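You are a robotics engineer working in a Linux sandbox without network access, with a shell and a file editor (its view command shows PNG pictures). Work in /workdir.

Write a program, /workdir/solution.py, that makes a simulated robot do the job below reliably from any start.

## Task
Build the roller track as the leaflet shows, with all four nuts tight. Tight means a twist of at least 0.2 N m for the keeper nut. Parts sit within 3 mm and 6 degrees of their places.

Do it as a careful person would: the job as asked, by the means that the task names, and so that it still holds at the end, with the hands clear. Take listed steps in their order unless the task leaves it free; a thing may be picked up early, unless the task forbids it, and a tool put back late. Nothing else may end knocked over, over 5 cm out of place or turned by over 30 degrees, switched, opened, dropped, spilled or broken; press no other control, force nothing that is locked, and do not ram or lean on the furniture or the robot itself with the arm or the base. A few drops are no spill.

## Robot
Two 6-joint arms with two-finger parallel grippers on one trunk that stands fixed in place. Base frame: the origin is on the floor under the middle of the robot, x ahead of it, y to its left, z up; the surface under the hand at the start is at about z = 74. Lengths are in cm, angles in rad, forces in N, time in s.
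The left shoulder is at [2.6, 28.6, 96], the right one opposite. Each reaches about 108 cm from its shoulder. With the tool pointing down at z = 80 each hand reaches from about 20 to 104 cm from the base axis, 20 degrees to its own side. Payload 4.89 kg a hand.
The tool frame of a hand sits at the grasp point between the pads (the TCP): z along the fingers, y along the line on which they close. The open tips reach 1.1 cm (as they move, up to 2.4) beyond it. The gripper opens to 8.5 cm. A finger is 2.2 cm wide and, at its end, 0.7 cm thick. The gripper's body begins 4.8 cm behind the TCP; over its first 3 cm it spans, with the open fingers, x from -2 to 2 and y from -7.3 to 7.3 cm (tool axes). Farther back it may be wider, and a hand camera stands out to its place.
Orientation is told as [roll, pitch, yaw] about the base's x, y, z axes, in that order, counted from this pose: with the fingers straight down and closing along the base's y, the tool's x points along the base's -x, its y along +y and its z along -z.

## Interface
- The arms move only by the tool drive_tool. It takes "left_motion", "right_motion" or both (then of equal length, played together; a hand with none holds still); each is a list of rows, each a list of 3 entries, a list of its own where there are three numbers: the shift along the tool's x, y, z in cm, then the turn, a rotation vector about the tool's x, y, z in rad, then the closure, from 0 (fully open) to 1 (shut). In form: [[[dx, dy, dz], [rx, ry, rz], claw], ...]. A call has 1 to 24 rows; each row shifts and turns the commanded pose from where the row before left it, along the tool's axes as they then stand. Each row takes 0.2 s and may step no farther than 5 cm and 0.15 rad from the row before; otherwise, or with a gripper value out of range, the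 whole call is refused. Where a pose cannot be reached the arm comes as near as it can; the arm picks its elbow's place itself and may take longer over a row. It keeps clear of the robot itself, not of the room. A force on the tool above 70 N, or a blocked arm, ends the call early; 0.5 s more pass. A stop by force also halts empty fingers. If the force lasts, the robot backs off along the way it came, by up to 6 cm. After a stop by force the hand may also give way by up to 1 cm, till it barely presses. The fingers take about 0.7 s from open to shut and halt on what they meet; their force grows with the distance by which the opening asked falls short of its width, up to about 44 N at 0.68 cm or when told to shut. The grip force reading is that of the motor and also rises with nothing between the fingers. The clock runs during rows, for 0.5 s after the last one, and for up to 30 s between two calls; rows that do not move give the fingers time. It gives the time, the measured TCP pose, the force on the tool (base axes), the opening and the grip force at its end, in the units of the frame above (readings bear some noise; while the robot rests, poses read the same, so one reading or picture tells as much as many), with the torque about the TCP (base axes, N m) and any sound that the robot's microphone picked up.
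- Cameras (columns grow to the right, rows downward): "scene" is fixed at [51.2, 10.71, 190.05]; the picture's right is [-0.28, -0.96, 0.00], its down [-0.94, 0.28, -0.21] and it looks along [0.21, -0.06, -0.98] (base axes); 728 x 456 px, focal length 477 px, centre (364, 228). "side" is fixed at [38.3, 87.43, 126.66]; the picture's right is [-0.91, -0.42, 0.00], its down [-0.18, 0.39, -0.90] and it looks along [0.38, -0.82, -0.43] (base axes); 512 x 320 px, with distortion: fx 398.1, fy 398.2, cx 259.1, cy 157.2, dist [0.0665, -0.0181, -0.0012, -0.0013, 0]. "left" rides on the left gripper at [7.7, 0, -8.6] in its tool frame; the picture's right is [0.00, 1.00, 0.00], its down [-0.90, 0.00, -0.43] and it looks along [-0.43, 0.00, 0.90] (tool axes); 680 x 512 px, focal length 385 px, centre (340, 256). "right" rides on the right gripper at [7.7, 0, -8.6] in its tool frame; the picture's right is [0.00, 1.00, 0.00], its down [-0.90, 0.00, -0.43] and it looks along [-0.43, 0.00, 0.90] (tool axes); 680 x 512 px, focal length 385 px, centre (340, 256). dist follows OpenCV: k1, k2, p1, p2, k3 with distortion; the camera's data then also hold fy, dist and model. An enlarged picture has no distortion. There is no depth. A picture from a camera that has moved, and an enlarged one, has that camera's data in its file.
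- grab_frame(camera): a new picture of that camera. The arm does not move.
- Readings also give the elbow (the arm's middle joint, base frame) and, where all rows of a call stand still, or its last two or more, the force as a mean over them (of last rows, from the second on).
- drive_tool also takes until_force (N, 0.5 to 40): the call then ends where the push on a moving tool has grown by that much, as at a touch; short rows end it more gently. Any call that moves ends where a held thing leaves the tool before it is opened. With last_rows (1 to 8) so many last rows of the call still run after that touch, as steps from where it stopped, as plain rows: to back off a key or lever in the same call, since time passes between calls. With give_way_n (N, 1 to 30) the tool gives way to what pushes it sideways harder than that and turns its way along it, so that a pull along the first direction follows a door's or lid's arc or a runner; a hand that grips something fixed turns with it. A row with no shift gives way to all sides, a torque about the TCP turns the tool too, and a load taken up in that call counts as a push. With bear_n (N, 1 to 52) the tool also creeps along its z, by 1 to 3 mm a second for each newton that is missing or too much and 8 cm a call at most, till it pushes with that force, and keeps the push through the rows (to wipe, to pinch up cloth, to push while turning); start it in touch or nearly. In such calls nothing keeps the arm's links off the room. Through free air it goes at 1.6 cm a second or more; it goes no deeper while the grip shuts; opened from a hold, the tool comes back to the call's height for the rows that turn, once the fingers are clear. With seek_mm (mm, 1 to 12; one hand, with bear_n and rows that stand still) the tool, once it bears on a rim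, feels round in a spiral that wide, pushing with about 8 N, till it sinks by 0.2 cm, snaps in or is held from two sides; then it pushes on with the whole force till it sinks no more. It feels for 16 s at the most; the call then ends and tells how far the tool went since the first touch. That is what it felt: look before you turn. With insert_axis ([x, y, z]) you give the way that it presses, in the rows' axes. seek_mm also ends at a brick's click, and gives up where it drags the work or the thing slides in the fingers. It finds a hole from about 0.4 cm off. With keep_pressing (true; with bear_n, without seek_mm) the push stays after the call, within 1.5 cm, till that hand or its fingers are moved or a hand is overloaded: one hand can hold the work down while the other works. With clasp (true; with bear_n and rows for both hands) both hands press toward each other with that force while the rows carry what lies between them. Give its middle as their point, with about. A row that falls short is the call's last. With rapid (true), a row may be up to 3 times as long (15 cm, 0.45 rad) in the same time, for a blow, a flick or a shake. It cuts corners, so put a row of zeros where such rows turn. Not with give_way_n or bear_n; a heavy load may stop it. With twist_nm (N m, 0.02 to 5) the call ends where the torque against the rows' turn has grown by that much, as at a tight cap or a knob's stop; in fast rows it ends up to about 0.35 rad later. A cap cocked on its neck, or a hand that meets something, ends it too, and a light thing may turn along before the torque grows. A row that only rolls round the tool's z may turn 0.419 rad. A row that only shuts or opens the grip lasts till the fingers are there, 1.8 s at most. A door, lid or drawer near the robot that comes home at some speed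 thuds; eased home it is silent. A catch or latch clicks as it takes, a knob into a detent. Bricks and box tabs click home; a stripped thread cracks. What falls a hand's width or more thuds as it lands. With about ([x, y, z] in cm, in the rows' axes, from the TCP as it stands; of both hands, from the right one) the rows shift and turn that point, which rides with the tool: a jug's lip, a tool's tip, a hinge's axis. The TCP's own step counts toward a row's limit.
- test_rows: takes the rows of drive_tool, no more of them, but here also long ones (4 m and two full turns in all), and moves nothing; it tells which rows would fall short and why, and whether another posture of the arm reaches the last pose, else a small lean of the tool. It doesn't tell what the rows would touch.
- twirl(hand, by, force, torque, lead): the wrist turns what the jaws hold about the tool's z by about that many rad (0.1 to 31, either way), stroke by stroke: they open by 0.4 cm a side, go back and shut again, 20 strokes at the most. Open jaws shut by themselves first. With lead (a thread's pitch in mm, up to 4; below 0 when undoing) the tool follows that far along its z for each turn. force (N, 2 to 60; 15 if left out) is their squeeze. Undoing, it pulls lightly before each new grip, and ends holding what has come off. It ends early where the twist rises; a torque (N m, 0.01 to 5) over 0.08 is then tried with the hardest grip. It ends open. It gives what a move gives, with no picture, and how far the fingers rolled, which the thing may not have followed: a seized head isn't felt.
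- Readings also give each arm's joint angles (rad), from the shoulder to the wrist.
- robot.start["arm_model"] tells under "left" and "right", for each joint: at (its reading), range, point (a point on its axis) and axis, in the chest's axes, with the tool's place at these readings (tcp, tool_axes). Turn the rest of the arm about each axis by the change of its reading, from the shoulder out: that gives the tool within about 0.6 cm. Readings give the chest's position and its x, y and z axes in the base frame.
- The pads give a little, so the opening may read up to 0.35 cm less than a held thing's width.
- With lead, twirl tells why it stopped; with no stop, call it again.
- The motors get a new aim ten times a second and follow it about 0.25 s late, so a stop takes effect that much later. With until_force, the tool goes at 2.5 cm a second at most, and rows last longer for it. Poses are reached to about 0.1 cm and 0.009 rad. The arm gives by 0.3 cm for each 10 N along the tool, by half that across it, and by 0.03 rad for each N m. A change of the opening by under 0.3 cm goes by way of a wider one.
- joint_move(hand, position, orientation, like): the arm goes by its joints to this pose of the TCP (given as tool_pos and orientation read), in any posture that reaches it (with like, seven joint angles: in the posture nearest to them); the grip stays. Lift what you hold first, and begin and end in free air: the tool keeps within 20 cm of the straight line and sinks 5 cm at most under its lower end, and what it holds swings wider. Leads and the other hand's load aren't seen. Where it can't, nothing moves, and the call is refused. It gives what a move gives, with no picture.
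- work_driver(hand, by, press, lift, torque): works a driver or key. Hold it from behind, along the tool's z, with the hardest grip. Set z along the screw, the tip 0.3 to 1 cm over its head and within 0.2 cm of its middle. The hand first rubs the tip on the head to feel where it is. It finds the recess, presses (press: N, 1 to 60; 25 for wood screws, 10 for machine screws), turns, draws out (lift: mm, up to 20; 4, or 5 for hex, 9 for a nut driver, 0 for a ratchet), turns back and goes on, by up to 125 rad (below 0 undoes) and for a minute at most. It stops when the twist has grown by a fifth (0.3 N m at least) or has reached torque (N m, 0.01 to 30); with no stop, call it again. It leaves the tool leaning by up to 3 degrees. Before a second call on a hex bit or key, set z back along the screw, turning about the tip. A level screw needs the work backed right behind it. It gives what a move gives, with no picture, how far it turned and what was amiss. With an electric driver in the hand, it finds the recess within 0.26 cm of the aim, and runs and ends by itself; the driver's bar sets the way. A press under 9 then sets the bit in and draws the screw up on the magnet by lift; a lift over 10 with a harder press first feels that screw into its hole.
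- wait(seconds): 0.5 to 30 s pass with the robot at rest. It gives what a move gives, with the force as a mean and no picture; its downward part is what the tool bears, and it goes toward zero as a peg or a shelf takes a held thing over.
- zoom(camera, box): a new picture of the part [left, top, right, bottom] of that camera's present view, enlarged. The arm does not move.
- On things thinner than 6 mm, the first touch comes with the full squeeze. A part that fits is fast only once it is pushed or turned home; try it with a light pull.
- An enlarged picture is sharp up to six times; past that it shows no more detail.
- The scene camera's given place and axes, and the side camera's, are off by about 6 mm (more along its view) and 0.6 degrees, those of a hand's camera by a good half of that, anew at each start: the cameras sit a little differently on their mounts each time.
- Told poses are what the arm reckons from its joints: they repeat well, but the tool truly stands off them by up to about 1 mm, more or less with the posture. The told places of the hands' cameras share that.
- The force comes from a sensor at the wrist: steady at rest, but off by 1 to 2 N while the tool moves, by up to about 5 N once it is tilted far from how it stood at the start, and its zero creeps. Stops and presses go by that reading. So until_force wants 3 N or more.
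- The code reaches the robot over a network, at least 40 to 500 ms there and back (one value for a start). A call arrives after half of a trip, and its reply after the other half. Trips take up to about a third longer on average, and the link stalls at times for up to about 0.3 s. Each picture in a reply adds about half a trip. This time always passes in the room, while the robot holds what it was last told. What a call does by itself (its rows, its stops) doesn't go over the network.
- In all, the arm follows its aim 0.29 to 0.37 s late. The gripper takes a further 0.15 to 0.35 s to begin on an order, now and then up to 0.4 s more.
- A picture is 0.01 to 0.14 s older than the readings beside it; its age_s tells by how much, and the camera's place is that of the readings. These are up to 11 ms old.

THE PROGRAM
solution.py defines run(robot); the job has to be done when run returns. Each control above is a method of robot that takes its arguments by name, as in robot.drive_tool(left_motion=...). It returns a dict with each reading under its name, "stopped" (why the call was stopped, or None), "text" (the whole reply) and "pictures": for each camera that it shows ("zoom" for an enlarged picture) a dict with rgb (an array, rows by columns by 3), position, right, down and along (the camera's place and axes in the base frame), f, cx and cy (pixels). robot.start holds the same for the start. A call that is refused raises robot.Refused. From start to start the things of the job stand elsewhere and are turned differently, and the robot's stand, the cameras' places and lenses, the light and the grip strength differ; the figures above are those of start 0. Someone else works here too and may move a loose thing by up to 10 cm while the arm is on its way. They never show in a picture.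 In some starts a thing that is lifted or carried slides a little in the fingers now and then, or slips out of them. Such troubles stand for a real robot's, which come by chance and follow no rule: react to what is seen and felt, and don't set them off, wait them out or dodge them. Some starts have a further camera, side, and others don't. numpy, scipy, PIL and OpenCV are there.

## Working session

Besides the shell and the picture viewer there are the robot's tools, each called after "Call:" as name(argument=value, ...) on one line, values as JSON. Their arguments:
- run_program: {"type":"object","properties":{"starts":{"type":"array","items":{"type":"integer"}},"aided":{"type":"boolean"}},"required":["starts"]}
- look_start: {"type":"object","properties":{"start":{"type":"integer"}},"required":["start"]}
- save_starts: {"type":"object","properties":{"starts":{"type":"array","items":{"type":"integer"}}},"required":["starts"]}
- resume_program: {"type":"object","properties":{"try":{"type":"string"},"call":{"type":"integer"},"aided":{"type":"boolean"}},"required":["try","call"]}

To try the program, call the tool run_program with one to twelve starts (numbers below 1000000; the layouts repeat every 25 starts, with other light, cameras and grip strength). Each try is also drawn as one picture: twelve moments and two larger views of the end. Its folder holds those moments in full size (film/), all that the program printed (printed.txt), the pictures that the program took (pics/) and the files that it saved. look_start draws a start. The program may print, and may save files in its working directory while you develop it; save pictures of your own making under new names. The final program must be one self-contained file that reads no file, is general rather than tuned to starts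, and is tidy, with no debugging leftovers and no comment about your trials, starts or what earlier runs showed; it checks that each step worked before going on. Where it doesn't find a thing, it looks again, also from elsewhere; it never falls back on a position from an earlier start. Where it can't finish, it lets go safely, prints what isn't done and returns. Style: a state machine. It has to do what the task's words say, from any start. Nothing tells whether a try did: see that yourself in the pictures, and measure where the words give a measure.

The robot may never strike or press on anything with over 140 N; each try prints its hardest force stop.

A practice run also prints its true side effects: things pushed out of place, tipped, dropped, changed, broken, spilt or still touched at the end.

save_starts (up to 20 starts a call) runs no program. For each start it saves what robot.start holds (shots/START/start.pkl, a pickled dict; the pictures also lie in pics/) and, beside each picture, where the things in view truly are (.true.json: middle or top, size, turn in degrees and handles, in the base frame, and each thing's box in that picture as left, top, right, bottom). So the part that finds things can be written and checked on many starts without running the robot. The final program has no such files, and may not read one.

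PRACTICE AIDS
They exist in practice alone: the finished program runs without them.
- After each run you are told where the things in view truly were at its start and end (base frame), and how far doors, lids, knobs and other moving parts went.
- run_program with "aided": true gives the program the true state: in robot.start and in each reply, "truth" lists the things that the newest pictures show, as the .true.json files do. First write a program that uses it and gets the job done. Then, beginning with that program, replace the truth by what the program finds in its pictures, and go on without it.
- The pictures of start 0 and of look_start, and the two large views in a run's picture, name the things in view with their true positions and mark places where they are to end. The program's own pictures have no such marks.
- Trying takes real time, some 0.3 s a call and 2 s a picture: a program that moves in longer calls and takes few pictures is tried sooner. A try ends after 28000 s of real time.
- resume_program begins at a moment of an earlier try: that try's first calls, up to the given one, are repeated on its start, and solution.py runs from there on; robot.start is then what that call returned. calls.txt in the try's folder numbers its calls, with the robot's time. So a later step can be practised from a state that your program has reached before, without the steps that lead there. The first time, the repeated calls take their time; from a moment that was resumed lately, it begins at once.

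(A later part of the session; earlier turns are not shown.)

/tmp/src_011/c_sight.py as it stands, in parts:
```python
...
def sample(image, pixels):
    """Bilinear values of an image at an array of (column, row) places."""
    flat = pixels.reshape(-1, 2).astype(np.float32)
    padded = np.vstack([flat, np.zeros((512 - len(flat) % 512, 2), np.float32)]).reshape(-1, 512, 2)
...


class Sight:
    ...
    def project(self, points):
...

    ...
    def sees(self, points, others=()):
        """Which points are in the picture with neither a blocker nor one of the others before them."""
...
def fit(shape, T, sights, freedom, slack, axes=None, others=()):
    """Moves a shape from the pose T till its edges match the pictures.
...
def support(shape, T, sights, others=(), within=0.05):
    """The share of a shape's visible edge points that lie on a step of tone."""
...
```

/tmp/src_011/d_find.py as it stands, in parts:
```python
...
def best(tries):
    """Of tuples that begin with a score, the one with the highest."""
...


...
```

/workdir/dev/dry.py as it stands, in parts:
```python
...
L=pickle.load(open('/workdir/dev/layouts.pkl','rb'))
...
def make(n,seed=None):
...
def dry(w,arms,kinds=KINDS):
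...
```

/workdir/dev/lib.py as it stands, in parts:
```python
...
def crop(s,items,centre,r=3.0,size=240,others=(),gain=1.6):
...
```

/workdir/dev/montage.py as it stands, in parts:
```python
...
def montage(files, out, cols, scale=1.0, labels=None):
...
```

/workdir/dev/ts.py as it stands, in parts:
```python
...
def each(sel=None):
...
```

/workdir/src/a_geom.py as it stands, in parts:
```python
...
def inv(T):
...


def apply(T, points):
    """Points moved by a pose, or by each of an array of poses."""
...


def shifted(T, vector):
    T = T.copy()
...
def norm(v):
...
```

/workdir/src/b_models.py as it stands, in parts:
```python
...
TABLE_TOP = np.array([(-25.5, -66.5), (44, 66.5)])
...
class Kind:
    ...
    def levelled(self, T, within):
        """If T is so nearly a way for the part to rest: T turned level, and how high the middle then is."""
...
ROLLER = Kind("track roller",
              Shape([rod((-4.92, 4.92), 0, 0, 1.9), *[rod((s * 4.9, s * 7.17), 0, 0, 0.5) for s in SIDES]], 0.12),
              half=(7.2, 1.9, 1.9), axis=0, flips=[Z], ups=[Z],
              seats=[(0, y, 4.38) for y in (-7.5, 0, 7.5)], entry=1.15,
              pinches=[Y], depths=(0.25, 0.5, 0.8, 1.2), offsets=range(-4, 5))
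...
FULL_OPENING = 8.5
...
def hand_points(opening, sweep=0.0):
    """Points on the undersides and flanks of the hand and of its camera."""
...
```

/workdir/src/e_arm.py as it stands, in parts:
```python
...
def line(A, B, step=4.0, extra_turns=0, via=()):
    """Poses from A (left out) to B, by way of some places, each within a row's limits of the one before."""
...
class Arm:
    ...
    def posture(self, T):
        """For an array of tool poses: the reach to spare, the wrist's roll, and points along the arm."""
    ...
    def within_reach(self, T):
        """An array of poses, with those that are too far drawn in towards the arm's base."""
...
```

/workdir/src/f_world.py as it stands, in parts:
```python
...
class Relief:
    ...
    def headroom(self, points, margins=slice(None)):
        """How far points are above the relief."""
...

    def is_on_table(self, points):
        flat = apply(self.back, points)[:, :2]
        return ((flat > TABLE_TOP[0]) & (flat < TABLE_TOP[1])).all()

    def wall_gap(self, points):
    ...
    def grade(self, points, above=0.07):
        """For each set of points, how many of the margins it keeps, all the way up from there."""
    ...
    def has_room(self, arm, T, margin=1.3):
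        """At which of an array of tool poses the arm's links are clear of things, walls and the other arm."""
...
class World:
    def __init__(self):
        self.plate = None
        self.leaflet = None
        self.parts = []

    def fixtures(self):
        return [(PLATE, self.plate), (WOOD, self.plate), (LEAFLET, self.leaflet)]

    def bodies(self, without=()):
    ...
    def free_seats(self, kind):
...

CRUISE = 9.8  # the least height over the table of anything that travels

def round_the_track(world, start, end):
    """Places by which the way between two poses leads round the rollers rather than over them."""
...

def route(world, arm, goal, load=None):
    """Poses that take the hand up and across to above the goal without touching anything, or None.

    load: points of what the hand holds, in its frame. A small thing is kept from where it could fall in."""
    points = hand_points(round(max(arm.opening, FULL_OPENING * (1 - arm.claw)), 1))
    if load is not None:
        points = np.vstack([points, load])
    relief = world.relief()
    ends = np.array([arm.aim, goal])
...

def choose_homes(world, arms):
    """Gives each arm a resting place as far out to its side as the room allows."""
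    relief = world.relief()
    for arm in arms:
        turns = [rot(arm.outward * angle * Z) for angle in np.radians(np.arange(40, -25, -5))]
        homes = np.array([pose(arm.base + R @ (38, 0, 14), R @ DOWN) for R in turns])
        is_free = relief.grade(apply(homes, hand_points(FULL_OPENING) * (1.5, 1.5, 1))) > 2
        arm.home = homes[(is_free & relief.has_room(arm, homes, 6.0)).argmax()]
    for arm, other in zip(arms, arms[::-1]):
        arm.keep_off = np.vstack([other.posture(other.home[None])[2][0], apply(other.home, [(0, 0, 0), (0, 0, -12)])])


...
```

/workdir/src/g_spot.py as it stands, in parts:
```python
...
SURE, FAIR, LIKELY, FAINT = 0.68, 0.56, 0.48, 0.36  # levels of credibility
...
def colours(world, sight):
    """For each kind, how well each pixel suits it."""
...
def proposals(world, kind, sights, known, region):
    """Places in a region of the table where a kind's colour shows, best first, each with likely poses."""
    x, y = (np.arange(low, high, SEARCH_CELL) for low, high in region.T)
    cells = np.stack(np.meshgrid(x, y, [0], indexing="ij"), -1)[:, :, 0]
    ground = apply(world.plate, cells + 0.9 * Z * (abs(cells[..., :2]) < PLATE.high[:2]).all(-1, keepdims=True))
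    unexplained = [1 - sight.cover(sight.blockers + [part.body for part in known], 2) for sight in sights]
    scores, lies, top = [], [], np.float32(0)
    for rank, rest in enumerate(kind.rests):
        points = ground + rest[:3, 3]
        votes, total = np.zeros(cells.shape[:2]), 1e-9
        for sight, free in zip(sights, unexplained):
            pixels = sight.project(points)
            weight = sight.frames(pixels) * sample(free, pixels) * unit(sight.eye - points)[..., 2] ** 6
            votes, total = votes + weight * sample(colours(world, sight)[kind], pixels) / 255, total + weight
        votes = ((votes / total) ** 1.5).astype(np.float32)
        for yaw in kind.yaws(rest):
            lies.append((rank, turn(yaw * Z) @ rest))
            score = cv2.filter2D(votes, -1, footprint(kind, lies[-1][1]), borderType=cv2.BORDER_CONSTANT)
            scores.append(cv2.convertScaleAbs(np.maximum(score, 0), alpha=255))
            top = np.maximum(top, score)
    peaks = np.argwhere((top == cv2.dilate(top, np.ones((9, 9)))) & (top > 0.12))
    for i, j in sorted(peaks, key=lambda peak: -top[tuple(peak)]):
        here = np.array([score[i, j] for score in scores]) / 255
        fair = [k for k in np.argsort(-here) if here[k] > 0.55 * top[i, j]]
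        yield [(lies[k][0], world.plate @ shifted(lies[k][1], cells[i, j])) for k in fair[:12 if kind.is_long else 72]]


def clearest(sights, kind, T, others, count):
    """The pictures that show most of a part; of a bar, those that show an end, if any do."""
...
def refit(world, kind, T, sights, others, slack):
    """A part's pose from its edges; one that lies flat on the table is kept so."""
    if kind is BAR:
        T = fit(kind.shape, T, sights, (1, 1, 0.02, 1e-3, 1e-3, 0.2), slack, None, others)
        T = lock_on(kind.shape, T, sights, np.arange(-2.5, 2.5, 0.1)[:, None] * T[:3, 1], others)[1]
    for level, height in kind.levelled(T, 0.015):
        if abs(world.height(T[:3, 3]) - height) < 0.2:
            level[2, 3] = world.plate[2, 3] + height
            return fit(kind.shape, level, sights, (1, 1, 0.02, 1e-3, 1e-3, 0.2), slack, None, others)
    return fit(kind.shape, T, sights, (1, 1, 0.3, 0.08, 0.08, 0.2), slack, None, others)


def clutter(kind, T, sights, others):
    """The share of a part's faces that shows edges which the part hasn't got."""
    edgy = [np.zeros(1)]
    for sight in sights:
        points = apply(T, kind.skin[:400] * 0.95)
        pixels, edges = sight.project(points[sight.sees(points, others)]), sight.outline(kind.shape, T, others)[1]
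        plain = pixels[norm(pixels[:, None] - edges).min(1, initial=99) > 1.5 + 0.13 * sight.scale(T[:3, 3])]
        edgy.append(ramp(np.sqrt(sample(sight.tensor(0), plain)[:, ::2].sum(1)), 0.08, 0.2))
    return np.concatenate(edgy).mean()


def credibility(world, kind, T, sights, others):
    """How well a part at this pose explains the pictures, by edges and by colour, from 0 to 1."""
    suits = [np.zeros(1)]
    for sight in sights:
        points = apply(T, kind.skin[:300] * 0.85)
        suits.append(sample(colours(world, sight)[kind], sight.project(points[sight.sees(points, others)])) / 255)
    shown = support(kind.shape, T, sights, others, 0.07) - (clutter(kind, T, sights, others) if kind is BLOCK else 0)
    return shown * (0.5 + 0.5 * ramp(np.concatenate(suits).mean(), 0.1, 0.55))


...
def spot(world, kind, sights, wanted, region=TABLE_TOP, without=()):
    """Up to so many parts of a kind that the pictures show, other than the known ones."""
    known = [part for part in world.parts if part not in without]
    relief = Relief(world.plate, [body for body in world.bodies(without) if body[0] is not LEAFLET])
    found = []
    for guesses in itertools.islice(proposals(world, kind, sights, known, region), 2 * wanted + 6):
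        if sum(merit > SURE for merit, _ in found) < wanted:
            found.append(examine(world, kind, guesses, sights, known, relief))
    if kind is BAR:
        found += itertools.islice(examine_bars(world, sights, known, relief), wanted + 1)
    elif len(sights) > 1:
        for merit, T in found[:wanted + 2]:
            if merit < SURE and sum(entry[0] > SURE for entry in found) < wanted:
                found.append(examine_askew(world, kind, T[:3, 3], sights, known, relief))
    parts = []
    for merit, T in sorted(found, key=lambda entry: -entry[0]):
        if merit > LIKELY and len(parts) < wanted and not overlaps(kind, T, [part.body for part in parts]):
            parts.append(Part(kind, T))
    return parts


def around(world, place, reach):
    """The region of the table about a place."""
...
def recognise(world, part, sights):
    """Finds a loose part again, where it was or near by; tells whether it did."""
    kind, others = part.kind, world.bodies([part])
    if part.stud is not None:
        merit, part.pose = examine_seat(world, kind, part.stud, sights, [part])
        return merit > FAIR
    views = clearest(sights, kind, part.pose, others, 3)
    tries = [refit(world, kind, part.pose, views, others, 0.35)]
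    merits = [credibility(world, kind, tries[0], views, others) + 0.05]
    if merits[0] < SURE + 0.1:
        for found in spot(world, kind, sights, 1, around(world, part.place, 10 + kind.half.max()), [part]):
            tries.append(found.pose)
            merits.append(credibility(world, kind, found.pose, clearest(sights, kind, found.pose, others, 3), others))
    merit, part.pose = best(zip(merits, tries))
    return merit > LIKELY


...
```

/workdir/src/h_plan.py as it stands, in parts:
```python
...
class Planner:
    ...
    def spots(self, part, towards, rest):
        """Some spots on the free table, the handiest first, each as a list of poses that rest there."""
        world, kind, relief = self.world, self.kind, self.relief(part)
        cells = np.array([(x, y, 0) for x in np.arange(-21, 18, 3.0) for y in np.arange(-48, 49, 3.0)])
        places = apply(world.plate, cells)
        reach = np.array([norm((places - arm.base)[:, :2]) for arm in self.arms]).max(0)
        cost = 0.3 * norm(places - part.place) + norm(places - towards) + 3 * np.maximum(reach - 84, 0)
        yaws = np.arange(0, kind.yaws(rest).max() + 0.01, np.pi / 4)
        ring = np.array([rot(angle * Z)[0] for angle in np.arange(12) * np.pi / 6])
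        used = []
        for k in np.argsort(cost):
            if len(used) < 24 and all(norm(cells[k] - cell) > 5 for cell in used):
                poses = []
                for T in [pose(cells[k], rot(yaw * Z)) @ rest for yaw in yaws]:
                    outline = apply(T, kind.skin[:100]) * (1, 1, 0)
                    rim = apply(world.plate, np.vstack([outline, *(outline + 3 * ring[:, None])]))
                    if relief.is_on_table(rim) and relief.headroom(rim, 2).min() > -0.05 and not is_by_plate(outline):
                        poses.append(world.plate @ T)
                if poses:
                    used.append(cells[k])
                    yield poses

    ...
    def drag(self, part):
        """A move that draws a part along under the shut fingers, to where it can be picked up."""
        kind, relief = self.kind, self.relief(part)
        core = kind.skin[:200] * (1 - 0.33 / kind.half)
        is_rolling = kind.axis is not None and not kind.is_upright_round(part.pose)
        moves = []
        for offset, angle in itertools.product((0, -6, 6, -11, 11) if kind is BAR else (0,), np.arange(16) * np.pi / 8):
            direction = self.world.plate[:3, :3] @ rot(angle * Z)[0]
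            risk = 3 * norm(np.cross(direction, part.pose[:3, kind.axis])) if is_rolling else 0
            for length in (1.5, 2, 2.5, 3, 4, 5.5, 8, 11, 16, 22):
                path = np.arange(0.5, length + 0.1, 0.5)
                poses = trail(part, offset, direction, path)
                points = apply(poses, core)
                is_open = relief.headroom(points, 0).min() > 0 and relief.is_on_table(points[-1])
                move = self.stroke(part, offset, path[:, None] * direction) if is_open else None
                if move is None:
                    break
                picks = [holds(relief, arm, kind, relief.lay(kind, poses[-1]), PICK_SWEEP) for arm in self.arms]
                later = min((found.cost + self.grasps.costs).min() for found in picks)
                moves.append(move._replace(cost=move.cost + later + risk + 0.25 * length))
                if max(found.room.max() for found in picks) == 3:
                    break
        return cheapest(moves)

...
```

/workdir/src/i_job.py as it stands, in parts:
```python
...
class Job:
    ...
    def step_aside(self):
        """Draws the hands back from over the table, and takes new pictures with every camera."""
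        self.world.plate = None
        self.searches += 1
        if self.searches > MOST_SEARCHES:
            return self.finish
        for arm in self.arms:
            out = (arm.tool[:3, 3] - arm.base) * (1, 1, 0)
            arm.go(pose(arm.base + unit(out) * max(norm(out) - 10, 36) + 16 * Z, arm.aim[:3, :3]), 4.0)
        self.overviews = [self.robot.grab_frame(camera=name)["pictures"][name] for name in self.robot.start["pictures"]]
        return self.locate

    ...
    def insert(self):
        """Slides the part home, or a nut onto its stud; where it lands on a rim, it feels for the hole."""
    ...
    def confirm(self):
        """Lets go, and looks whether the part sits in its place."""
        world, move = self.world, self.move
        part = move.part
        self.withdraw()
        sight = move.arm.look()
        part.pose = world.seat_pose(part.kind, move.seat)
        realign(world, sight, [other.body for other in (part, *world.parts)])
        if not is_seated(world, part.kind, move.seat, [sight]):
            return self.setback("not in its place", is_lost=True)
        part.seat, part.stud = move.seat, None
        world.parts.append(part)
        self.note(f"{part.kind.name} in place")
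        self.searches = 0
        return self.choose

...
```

View /workdir/dev/m2.png

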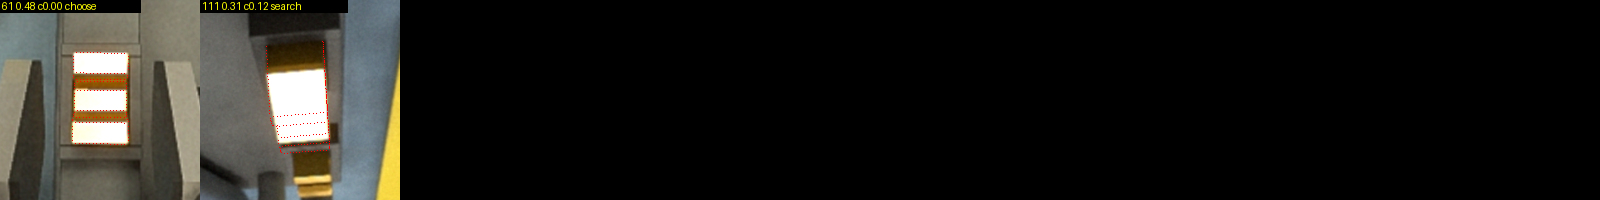

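```bash
cd /workdir; python - <<'EOF'
p='src/g_spot.py'; s=open(p).read()
s=s.replace('''        here = np.array([score[i, j] for score in scores]) / 255
        fair = [k for k in np.argsort(-here) if here[k] > 0.55 * top[i, j]]
        yield [(lies[k][0], world.plate @ shifted(lies[k][1], cells[i, j])) for k in fair[:12 if kind.is_long else 72]]
''','''        order = np.argsort([-int(score[i, j]) for score in scores])[:12 if kind.is_long else None]
        yield [(lies[k][0], world.plate @ shifted(lies[k][1], cells[i, j])) for k in order]
''')
open(p,'w').write(s)
EOF
cd dev; export OPENBLAS_NUM_THREADS=1; timeout 300 python - <<'EOF'
from ts import *
import lib
for nm in ('examine','examine_askew'):
    def wrap(f,nm):
        def g(w,kind,gs,ss,*a):
            m,T=f(w,kind,gs,ss,*a); o=w.bodies(); v=clearest(ss,kind,T,o,3)
            print(' ',nm,round(m,2),T[:3,3].round(1),T[2,:3].round(2),'sup',round(support(kind.shape,T,v,o,.07),2),'clut',round(clutter(kind,T,v,o),2),len(v))
            return m,T
        return g
    setattr(lib,nm,wrap(getattr(lib,nm),nm))
ims=[]
for k,c,w,kind,ss,arms in each([52,58,92,96]):
    print(k,c['truth'][0]['centre']); spot(w,kind,ss,1,around(w,c['hint'],25))
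    if k in (52,58): ims+=[crop(s,[],np.array(c['truth'][0]['centre']),r=4,size=240,gain=1.2) for s in ss]
montage(ims,'m2.png',6,1)
EOF
```

```text
52 [84.4, -41.3, 74.8]
  examine 0.0 [109.3 -19.6  75. ] [-0.  0.  1.] sup 0.0 clut 0.0 0
  examine 0.0 [109.1 -17.1  75. ] [ 0. -0.  1.] sup 0.07 clut 0.15 2
  examine 0.0 [111.6  -2.3  75. ] [-0. -0.  1.] sup 0.0 clut 0.0 0
  examine 0.0 [109.8 -21.6  75. ] [ 0. -0.  1.] sup 0.0 clut 0.0 0
  examine 0.0 [113.3  -6.6  75. ] [ 0. -0.  1.] sup 0.0 clut 0.0 0
  examine 0.0 [113.8 -18.8  75. ] [ 0. -0.  1.] sup 0.0 clut 0.0 0
  examine_askew -0.05 [110.6 -19.8  78.2] [ 0.9  -0.2  -0.38] sup 0.4 clut 0.18 2
  examine_askew -0.05 [110.2 -18.1  76.2] [ 0.41 -0.51 -0.76] sup 0.0 clut 0.0 0
  examine_askew -0.05 [108.1  -5.8  72.5] [-0.17  0.22  0.96] sup 0.16 clut 0.07 3
58 [82.4, -6.6, 76.3]
  examine 0.41 [82.4 -6.6 76.1] [-0.    1.    0.01] sup 0.5 clut 0.04 3
  examine 0.03 [62.3  2.7 76.5] [0.01 1.   0.02] sup 0.29 clut 0.16 3
  examine_askew 0.45 [82.5 -6.6 76. ] [-0.03 -1.    0.08] sup 0.7 clut 0.02 3
  examine_askew 0.27 [62.7  2.6 73.7] [-1.    0.02 -0.09] sup 0.6 clut 0.15 3
92 [87.9, -22.8, 75.3]
  examine 0.09 [ 87.6 -22.3  76.4] [ 0.09  0.02 -1.  ] sup 0.42 clut 0.23 2
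  examine 0.0 [112.6 -19.5  75. ] [0. 0. 1.] sup 0.0 clut 0.0 0
  examine 0.0 [105.  -16.2  75. ] [0. 0. 1.] sup 0.0 clut 0.0 0
  examine 0.0 [103.9 -15.1  75. ] [0. 0. 1.] sup 0.3 clut 0.0 2
  examine 0.0 [105.3 -11.8  75. ] [-0. -0.  1.] sup 0.0 clut 0.0 0
  examine 0.0 [108.6 -13.5  75. ] [-0. -0.  1.] sup 0.0 clut 0.0 0
  examine 0.0 [108.3 -16.8  75. ] [-0. -0.  1.] sup 0.0 clut 0.0 0
  examine 0.0 [108.1   3.   75. ] [-0. -0.  1.] sup 0.0 clut 0.0 0
  examine_askew 0.81 [ 87.8 -22.8  75.2] [-0.03 -1.    0.01] sup 0.87 clut 0.0 2
96 [70.0, -3.7, 75.3]
  examine 0.42 [70.  -3.8 75.9] [-0.01  1.   -0.02] sup 0.64 clut 0.17 3
  examine 0.07 [68.4 -7.4 75.9] [-0.05 -0.18  0.98] sup 0.31 clut 0.16 3
  examine 0.13 [68.  -5.8 76. ] [-0.09 -0.21  0.97] sup 0.27 clut 0.05 3
  examine_askew 0.87 [70.  -3.8 75.2] [-0.01 -1.    0.01] sup 0.93 clut 0.0 3
```

View /workdir/dev/m2.png

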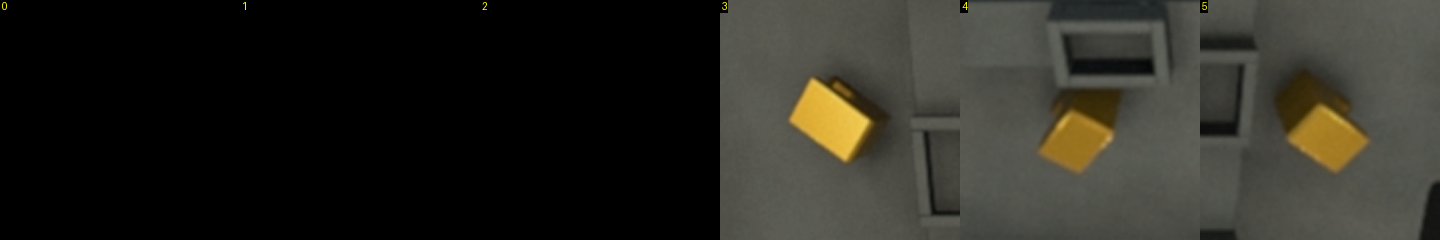

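```bash
cd /workdir; python - <<'EOF'
p='src/g_spot.py'; s=open(p).read()
old=s[s.index("    for level, height in kind.levelled(T, 0.015):"):s.index("def clutter(")]
s=s.replace(old,'''    freedom = (1, 1, 0.3, 0.08, 0.08, 0.2)
    for level, height in kind.levelled(T, 0.015):
        if abs(world.height(T[:3, 3]) - height) < 0.2:
            T, freedom = shifted(level, (height - world.height(T[:3, 3])) * Z), (1, 1, 0.02, 1e-3, 1e-3, 0.2)
        elif not kind.is_long:
            T, freedom = level, (1, 1, 0.2, 1e-3, 1e-3, 0.2)
    return fit(kind.shape, T, sights, freedom, slack, None, others)


''')
s=s.replace("one that lies flat on the table is kept so","one that lies flat is kept so")
s=s.replace("        if merit > LIKELY and len(parts) < wanted","        if merit > LIKELY - world.lenience and len(parts) < wanted")
s=s.replace('''    merit, part.pose = best(zip(merits, tries))
    return merit > LIKELY''','''    merit, part.pose = best(zip(merits, tries))
    return merit > LIKELY - world.lenience''')
s=s.replace('''        points = apply(T, kind.skin[:300] * 0.85)
        suits.append(sample(colours(world, sight)[kind], sight.project(points[sight.sees(points, others)])) / 255)
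''','''        points = apply(T, kind.skin[:300] * 0.85)
        pixels = sight.project(points[sight.sees(points, others)])
        is_glare = sample(sight.rgb, pixels)[:, :2].min(1) > 245
        suits.append(np.maximum(sample(colours(world, sight)[kind], pixels) / 255, 0.5 * is_glare))
''')
open(p,'w').write(s)

p='src/f_world.py'; s=open(p).read()
s=s.replace('''        self.parts = []

    def fixtures''','''        self.parts = []
        self.lenience = 0.0  # how much less credible a find may be, after searches in vain

    def fixtures''')
s=s.replace('''    def is_on_table(self, points):
        flat = apply(self.back, points)[:, :2]
        return ((flat > TABLE_TOP[0]) & (flat < TABLE_TOP[1])).all()
''','''    def edge_gap(self, points):
        """How far points are inside the table's edge."""
        flat = apply(self.back, points)[..., :2]
        return np.minimum(flat - TABLE_TOP[0], TABLE_TOP[1] - flat).min(-1)
''')
a=s.index("def route("); b=s.index("def choose_homes(")
s=s[:a]+'''def skim(world, relief, poses, points, load):
    """A way for a load that is no higher than it has to be, least of all by the table's edge: a fall stays short."""
    gap = 1.3 + 0.06 * np.ptp(load, axis=0).max()
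    spare = []
    for A, B in zip([poses[0], *poses], [*poses, poses[-1]]):
        steps = np.array([A, *line(A, B, 1.0)])
        swept = apply(steps, points)
        floor = np.clip(0.3 * relief.edge_gap(apply(steps, load)).min(), 1.5, 4.6)
        over_things = min(relief.headroom(swept + 1.3 * aside, 2).min() for aside in (X, -X, Y, -Y))
        spare.append(max(min(over_things - gap, world.height(swept).min() - floor), 0))
    spare, rows = np.minimum(spare[:-1], spare[1:]), np.arange(len(poses))
    return shifted(poses, -(spare + 2.0 * abs(rows - rows[:, None])).min(1)[:, None] * Z)


def route(world, arm, goal, load=None):
    """Poses that take the hand up and across to above the goal without touching anything, or None.

    load: points of what the hand holds, in its frame. A small thing is kept from where it could fall in."""
    points = hand_points(round(max(arm.opening, FULL_OPENING * (1 - arm.claw)), 1))
    if load is not None:
        points = np.vstack([points, load])
    relief = world.relief()
    ends = np.array([arm.aim, goal])
    start, end = shifted(ends, np.maximum(CRUISE - world.height(apply(ends, points)).min(1), 0)[:, None] * Z)
    ways = [(aside, up, ()) for aside, up in ((0, 0), (0, 1.5), (4, 1), (8, 2), (14, 3), (22, 5), (8, 12), (30, 12))]
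    if load is not None and np.ptp(load, axis=0).max() < 10 and not world.free_seats(ROLLER):
        ways.insert(0, (0, 0, round_the_track(world, start, end)))

    def is_open(poses):
        spare, roll, _ = arm.posture(poses)
        if abs(np.diff(roll)).max() > 1 or spare.min() < min(spare[0], 0) - 0.1:
            return False
        between = np.array([T for A, B in zip(poses, poses[1:]) for T in line(A, B, 1.5)])
        is_clear = (relief.grade(apply(between, points), 0.5) >= 2) & relief.has_room(arm, between, 0.4)
        return is_clear[is_clear[:4].argmax():].all()  # it may begin a little too near to something

    for (aside, up, via), extra_turns in itertools.product(ways, (0, 1, -1)):
        detour = up * Z - aside * world.plate[:3, 0]
        across = [start, *(line(start, shifted(start, detour)) if up else [])]
        across += line(shifted(start, detour), shifted(end, detour), 4.2, extra_turns, via)
        across = np.array(across + (line(shifted(end, detour), end) if up else []))
        poses = arm.within_reach(across)
        if is_open(poses):
            if load is not None and is_open(low := arm.within_reach(skim(world, relief, across, points, load))):
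                poses = low
            rise = [*line(arm.aim, poses[0], 2.5), poses[0]] if norm((poses[0] - arm.aim)[:3, 3]) > 0.3 else []
            legs = zip([poses[0] if rise else arm.aim, *poses[1:]], poses[1:])
            return [*rise, *(T for A, B in legs for T in line(A, B, 4.9)), poses[-1]]
    return None


'''+s[b:]
s=s.replace("CRUISE = 9.8  # the least height over the table of anything that travels","CRUISE = 9.8  # the least height over the table of an empty hand that travels")
open(p,'w').write(s)

p='src/h_plan.py'; s=open(p).read()
s=s.replace("relief.is_on_table(rim) and","relief.edge_gap(rim).min() > 0 and")
s=s.replace("relief.is_on_table(points[-1])","relief.edge_gap(points[-1]).min() > 0")
s=s.replace('''        yaws = np.arange(0, kind.yaws(rest)''','''        cost += np.maximum(12 - relief.edge_gap(places), 0)
        yaws = np.arange(0, kind.yaws(rest)''')
open(p,'w').write(s)

p='src/i_job.py'; s=open(p).read()
s=s.replace('''            self.searches += 1
            for arm in self.arms:
                arm.troubles.clear()
''','''            self.searches += 1
            world.lenience = min(0.06 * (self.searches - 1), 0.15)
            for arm in self.arms:
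                arm.troubles.clear()
''')
s=s.replace('''        self.searches = 0
        return self.choose''','''        self.searches, world.lenience = 0, 0.0
        return self.choose''')
open(p,'w').write(s)
EOF
grep -n "is_on_table" src/*.py dev/*.py; cat dev/dry.py dev/drop.py
```

```text
from rl import *
L=pickle.load(open('/workdir/dev/layouts.pkl','rb'))
PLATES={n:pose((85,round(P[1,3]/5)*5,74)) if abs(rotvec(P)[2])<0.2 else pose((64.5,-55,74),rot(-np.pi/4*Z)) for n,(P,_,_) in L.items()}
for n,v in pickle.load(open('/workdir/dev/calib.pkl','rb')).items(): PLATES[n]=shifted(v[0],(74-v[0][2,3])*Z)
def tpose(t):
    k=KIND[t['name']]; yaw=math.radians(t['yaw'])+(0 if k is STOP else np.pi/2)
    return k,pose(t['centre'],rot(yaw*Z))
OVER=[]
POOL=collections.defaultdict(list)
for n,(P,_,ts) in L.items():
    for t in ts:
        k,T=tpose(t); POOL[k].append(inv(PLATES[n])@T)
def make(n,seed=None):
    w=World(); w.plate=PLATES[n]; w.leaflet=w.plate@inv(L[n][0])@L[n][1]
    r=dict(shot(n)); arms=[Arm(None,r,'right'),Arm(None,r,'left')]
    choose_homes(w,arms); rng=np.random.default_rng(seed or 0)
    if seed is None:
        for t in L[n][2]:
            k,T=tpose(t)
            if k is ROLLER and abs(T[2,3]-75.9)>0.05: T=w.relief().lay(k,T)
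            w.parts.append(Part(k,T))
    for k in (BAR,ROLLER,STOP,GUIDE,BLOCK,NUT):
        while w.missing(k)>0:
            T=POOL[k][rng.integers(len(POOL[k]))]
            T=w.plate@shifted(T@turn(rng.normal()*(0.15 if k is BAR else 1)*Z),np.r_[rng.normal(size=2)*2,0]); T[2,3]=74+k.half[2]
            if norm(T[:2,3])>101: continue
            loc=apply(inv(w.plate)@T,k.skin)
            if loc[:,0].min()<-25: continue
            if w.relief().headroom(apply(T,k.skin)*(1,1,0)+74*Z,2).min()<-0.05: continue
            if any(w.are_near(Part(k,T),p,2.5) for p in w.parts if norm(p.place-T[:3,3])<25): continue
            w.parts.append(Part(k,T))
    for a in arms: a.aim=a.home; a.readings[a.side+'_opening']=4
    return w,arms
def dry(w,arms,kinds=KINDS):
    out=[]; worst=0
    for kind in kinds:
        n=0
        while w.free_seats(kind):
            t0=time.time(); n+=1
            m=plan(w,arms,kind) if w.loose(kind) and n<16 else None
            worst=max(worst,time.time()-t0)
            if m is None: out.append(f'NO PLAN {kind.name} {w.free_seats(kind)} {[apply(inv(w.plate),p.place).round() for p in w.loose(kind)]}'); break
            G=inv(m.part.pose)@m.pick; a=m.arm
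            a.aim_fingers(m.width+1.9)
            r=route(w,a,shifted(m.pick,3*backward(m.pick)))
            a.aim=m.pick; a.claw=1; w.parts.remove(m.part)
            r2=route(w,a,m.goal,apply(inv(G),m.part.kind.skin[:150])) if m.width else []
            if r2 and m.part.kind in (NUT,GUIDE,STOP):
                P=apply(inv(w.plate),np.array([T[:3,3] for A,B in zip(r2,r2[1:]) for T in line(A,B,0.5)])); OVER.append(round(float(norm(np.diff(P,axis=0))@(abs(P[1:,:2])<(6,11)).all(1))))
                assert max(norm(A[:3,3]-B[:3,3]) for A,B in zip(r2,r2[1:]))<5
            if m.width==0:
                k=m.part.kind; spot=apply(m.pick,(0,0,finger_tip(0))); off=apply(inv(m.part.pose),spot)[1] if k is BAR else 0; off=off if abs(off)>3 else 0; dd=(m.goal-m.pick)[:3,3]
                m.part.pose=w.relief().lay(k,trail(m.part,off,unit(dd),np.array([norm(dd)]))[0])
            else: m.part.pose=m.goal@inv(G)
            m.part.seat=m.seat; w.parts.append(m.part)
            a.aim=shifted(m.goal,2.5*Z); r3=route(w,a,a.aim); a.aim=r3[-1] if r3 else a.aim; r4=route(w,a,a.home)
            bad=''.join(str(i) for i,x in enumerate((r,r2,r3,r4)) if x is None)
            m.part.shifts+=m.seat is None
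            if m.seat is None or bad or m.room<2 or m.cost>7 or (kind is NUT and tiltdeg(m.goal)>3):
                out.append(f"{m.part.kind.name.split()[1][:3]}>{'DRAG'+str(((m.goal-m.pick)[:3,3]@w.plate[:3,:3])[:2].round()) if m.width==0 else m.seat}{a.side[0]} c{m.cost:.1f} t{tiltdeg(m.pick)}/{tiltdeg(m.goal)} r{m.room}"+(f' NOROUTE{bad}' if bad else ''))
    return out+[f'{worst:.0f}s']
if __name__=='__main__':
    for arg in sys.argv[1:]:
        n,*seed=map(int,arg.split(':'))
        w,arms=make(n,*seed); print(arg,' | '.join(dry(w,arms)),flush=True)
    print(OVER)
    import resource; print('MB',resource.getrusage(resource.RUSAGE_SELF).ru_maxrss//1000)
from dry import *
def dropped(n,kind,rng):
    w,arms=make(n)
    for k in KINDS[:KINDS.index(kind)+1]:
        ps=[p for p in w.parts if p.kind is k]; seats=rng.permutation(len(k.seats))
        m=len(ps) if k is not kind else len(ps)-1
        for p,s in zip(ps[:m],seats): p.seat=int(s); p.pose=w.seat_pose(k,s)
    part=w.loose(kind)[0]; rel=w.relief([part])
    for _ in range(3000):
        rest=kind.rests[rng.integers(len(kind.rests))]
        c=np.array([rng.uniform(-16,12),rng.uniform(-34,44),0])
        T=w.plate@pose(c,rot(rng.uniform(0,6.28)*Z))@rest
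        if kind.is_long: T=w.plate@pose(c*(1,0.5,1),rot(rng.normal()*0.4*Z))@rest
        T=rel.lay(kind,shifted(T,10*Z))
        if overlaps(kind,T,w.bodies([part])): continue
        if not kind.is_long:
            P=apply(T,kind.skin*0.7); h=rel.headroom(P,0)-P[:,2]
            if np.ptp(h)>0.15 or w.height(T[:3,3])>9: continue
        P=apply(T,kind.skin)
        if any((sh.distance(apply(inv(B),P))<-0.06).any() for sh,B in w.bodies([part])): continue
        if min(sh.distance(apply(inv(B),P)).min() for sh,B in w.bodies([part]))>1.0: continue
        part.pose=T; return w,arms,part
if __name__=='__main__':
    kind=KINDS[int(sys.argv[1])]; bad=0; N=int(sys.argv[2])
    for seed in range(N):
        rng=np.random.default_rng(seed); w,arms,part=dropped(int(rng.integers(20)),kind,rng)
        L0=inv(w.plate)@part.pose; t0=time.time(); out=dry(w,arms,[kind])
        fail=any('NO PLAN' in o or 'NOROUTE' in o for o in out); bad+=fail
        if fail or len(out)>3: print(seed,L0[:3,3].round(1),'up',L0[2,:3].round(1),'x',L0[:3,0].round(1),' | '.join(out)[:150],f'{time.time()-t0:.0f}s',flush=True)
    print(kind.name,'failed',bad,'of',N)
```

```bash
cd /workdir/dev; export OPENBLAS_NUM_THREADS=1; (timeout 500 python dry.py 0 1 2 3 4 5 6 7 8 9 > /tmp/o1 2>&1 & timeout 300 python - <<'EOF' > /tmp/o2 2>&1
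import dry
from dry import *
_r=route
def r(w,a,goal,load=None):
    t0=time.time(); P=_r(w,a,goal,load)
    if load is not None and P:
        h=[w.height(apply(T,load)).min() for T in P]; L=apply(inv(w.plate),np.array([T[:3,3] for T in P]))
        print(L[0,:2].round().astype(int),L[-1,:2].round().astype(int),' '.join(f'{x:.1f}' for x in h),f'| {time.time()-t0:.1f}s')
    return P
dry_mod=sys.modules['dry']; dry_mod.route=r
w,arms=make(0); print(dry_mod.dry(w,arms))
EOF
wait); cat /tmp/o2 /tmp/o1 | cut -c1-220
```

```text
[ 11 -15] [-21 -38] 2.1 4.2 6.3 8.4 8.4 7.9 8.5 7.7 7.0 6.3 5.3 4.9 4.3 3.7 3.3 3.0 2.8 2.7 2.8 3.0 3.3 3.7 4.2 4.8 5.4 6.1 6.4 5.2 4.1 4.3 4.7 4.7 | 0.1s
[  5 -25] [5 8] 2.3 4.7 4.7 4.6 6.3 8.3 8.3 8.3 8.3 8.2 6.9 5.2 5.2 5.2 7.0 7.1 7.1 | 0.0s
[  4 -36] [6 0] 2.3 4.6 4.6 4.6 4.6 4.9 6.9 8.3 8.3 8.3 7.6 5.7 5.7 | 0.0s
[-16 -30] [ 6 -8] 2.2 4.4 6.6 8.9 8.9 8.9 8.9 7.6 5.6 6.3 8.3 8.3 8.3 8.3 | 0.0s
[ -2 -38] [-6  8] 1.9 3.7 5.6 5.6 7.6 7.6 7.6 6.9 8.3 8.3 8.3 8.3 6.3 7.0 7.0 7.0 | 0.0s
[ -7 -46] [-6 -8] 2.3 4.6 4.6 4.9 6.9 8.9 8.9 8.9 8.9 8.3 8.3 8.3 8.3 8.3 | 0.0s
[-14 -38] [-6  0] 2.3 4.6 6.9 6.9 8.9 8.9 8.9 8.9 7.6 6.5 8.3 8.3 8.3 6.4 6.4 6.4 | 0.1s
[-11  16] [ 2 -8] 1.9 3.8 5.7 7.5 7.5 8.6 9.0 9.0 9.0 8.6 7.1 7.1 7.1 7.1 7.1 7.1 7.1 7.1 | 0.0s
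[ 2 33] [0 0] 3.0 5.3 5.3 7.3 9.3 9.8 9.8 9.8 9.3 7.3 7.1 7.1 | 0.1s
[ 0 45] [0 8] 2.3 4.6 4.6 4.6 4.6 5.6 7.6 9.6 9.8 9.8 9.8 9.0 9.0 | 0.0s
[-20  -3] [ 6 -5] 2.0 3.9 5.8 7.8 7.8 9.4 9.0 8.6 8.2 7.9 7.6 7.3 7.1 6.9 6.8 6.8 6.8 6.9 7.1 7.4 7.6 8.0 8.3 8.7 9.1 9.5 9.8 9.8 | 0.0s
[-21 -41] [-6 -4] 1.5 2.9 2.9 2.9 2.9 2.9 4.2 6.2 7.8 9.8 9.8 9.8 9.8 9.8 9.8 7.8 8.6 9.7 9.7 9.7 9.7 9.7 9.7 9.7 9.7 9.7 9.7 9.7 9.7 9.7 | 0.1s
[-17 -22] [ 6 12] 2.1 2.1 2.3 2.5 2.7 2.9 3.1 3.3 5.0 7.0 7.5 9.5 9.5 9.5 9.5 9.5 9.1 9.1 | 0.1s
[ -1 -23] [-6 12] 2.3 4.6 4.6 6.2 7.0 7.0 7.0 7.0 7.0 7.0 7.0 7.8 7.8 7.4 8.3 8.3 8.3 | 0.0s
[ -5 -29] [  6 -12] 2.2 4.4 6.6 8.8 8.8 8.8 6.8 7.0 7.8 8.3 8.3 8.3 | 0.0s
[  2 -46] [ -6 -12] 2.3 4.6 4.6 4.6 4.6 4.6 4.6 4.6 5.8 7.8 8.3 8.3 8.3 | 0.1s
[-14  26] [ 3 16] 1.7 3.3 5.0 5.0 7.0 9.0 9.6 9.6 9.6 9.6 | 0.0s
[-22  14] [-3 16] 1.8 3.6 3.6 5.6 7.6 9.6 9.6 9.6 9.6 | 0.0s
[ -9 -29] [  0 -16] 2.1 4.2 4.2 4.6 4.7 4.7 4.7 4.7 | 0.0s
['bar>Noner c8.3 t23/23 r1', '4s']
0 bar>Noner c8.3 t23/23 r1 | 3s
1 nut>Noner c7.1 t15/15 r2 | 3s
2 bar>Noner c3.5 t0/0 r2 | nut>2r c3.7 t5/5 r3 | nut>Noner c5.8 t15/15 r3 | nut>Noner c6.0 t15/15 r2 | 2s
3 bar>Noner c2.6 t0/0 r3 | nut>Noner c6.3 t15/15 r2 | nut>Noner c5.8 t15/15 r3 | 2s
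4 bar>Noner c2.7 t0/0 r3 | nut>2r c3.7 t5/5 r3 | nut>Noner c5.7 t15/15 r3 | 1s
5 nut>Noner c6.6 t15/15 r2 | 2s
6 nut>Noner c6.2 t8/8 r3 | 2s
7 nut>Noner c6.3 t15/15 r3 | 4s
8 2s
9 nut>Noner c6.0 t15/15 r3 | 1s
[0, 0, 0, 0, 0, 0, 0, 0, 0, 0, 0, 0, 0, 0, 0, 0, 0, 0, 0, 0, 0, 0, 0, 0, 0, 0, 0, 0, 0, 0, 0, 0, 0, 0, 0, 0, 0, 0, 0, 0, 0, 0, 0, 0, 0, 0, 0, 0, 0, 0, 0, 0, 0, 0, 0, 0, 0, 0, 0, 0, 0, 0, 0, 0, 0, 0, 0, 0, 0, 0, 0, 0, 0, 
MB 149
```

```bash
cd /workdir; sed -i 's/^_P=.*/_P={BLOCK:(0.25,2),ROLLER:(0.3,1),BAR:(0.6,4),NUT:(0.5,3),GUIDE:(0.6,2),STOP:(0.6,2)}/' dev/x2.py; cat src/*.py dev/trace.py dev/x2.py > solution.py; python -c "import ast;ast.parse(open('solution.py').read())"; rm -rf /tmp/src_016; cp -r src /tmp/src_016; df -h /workdir | tail -1; du -sh runs
```

```text
/dev/vda        252G  5.7G   76G   7% /
4.2G	runs
```

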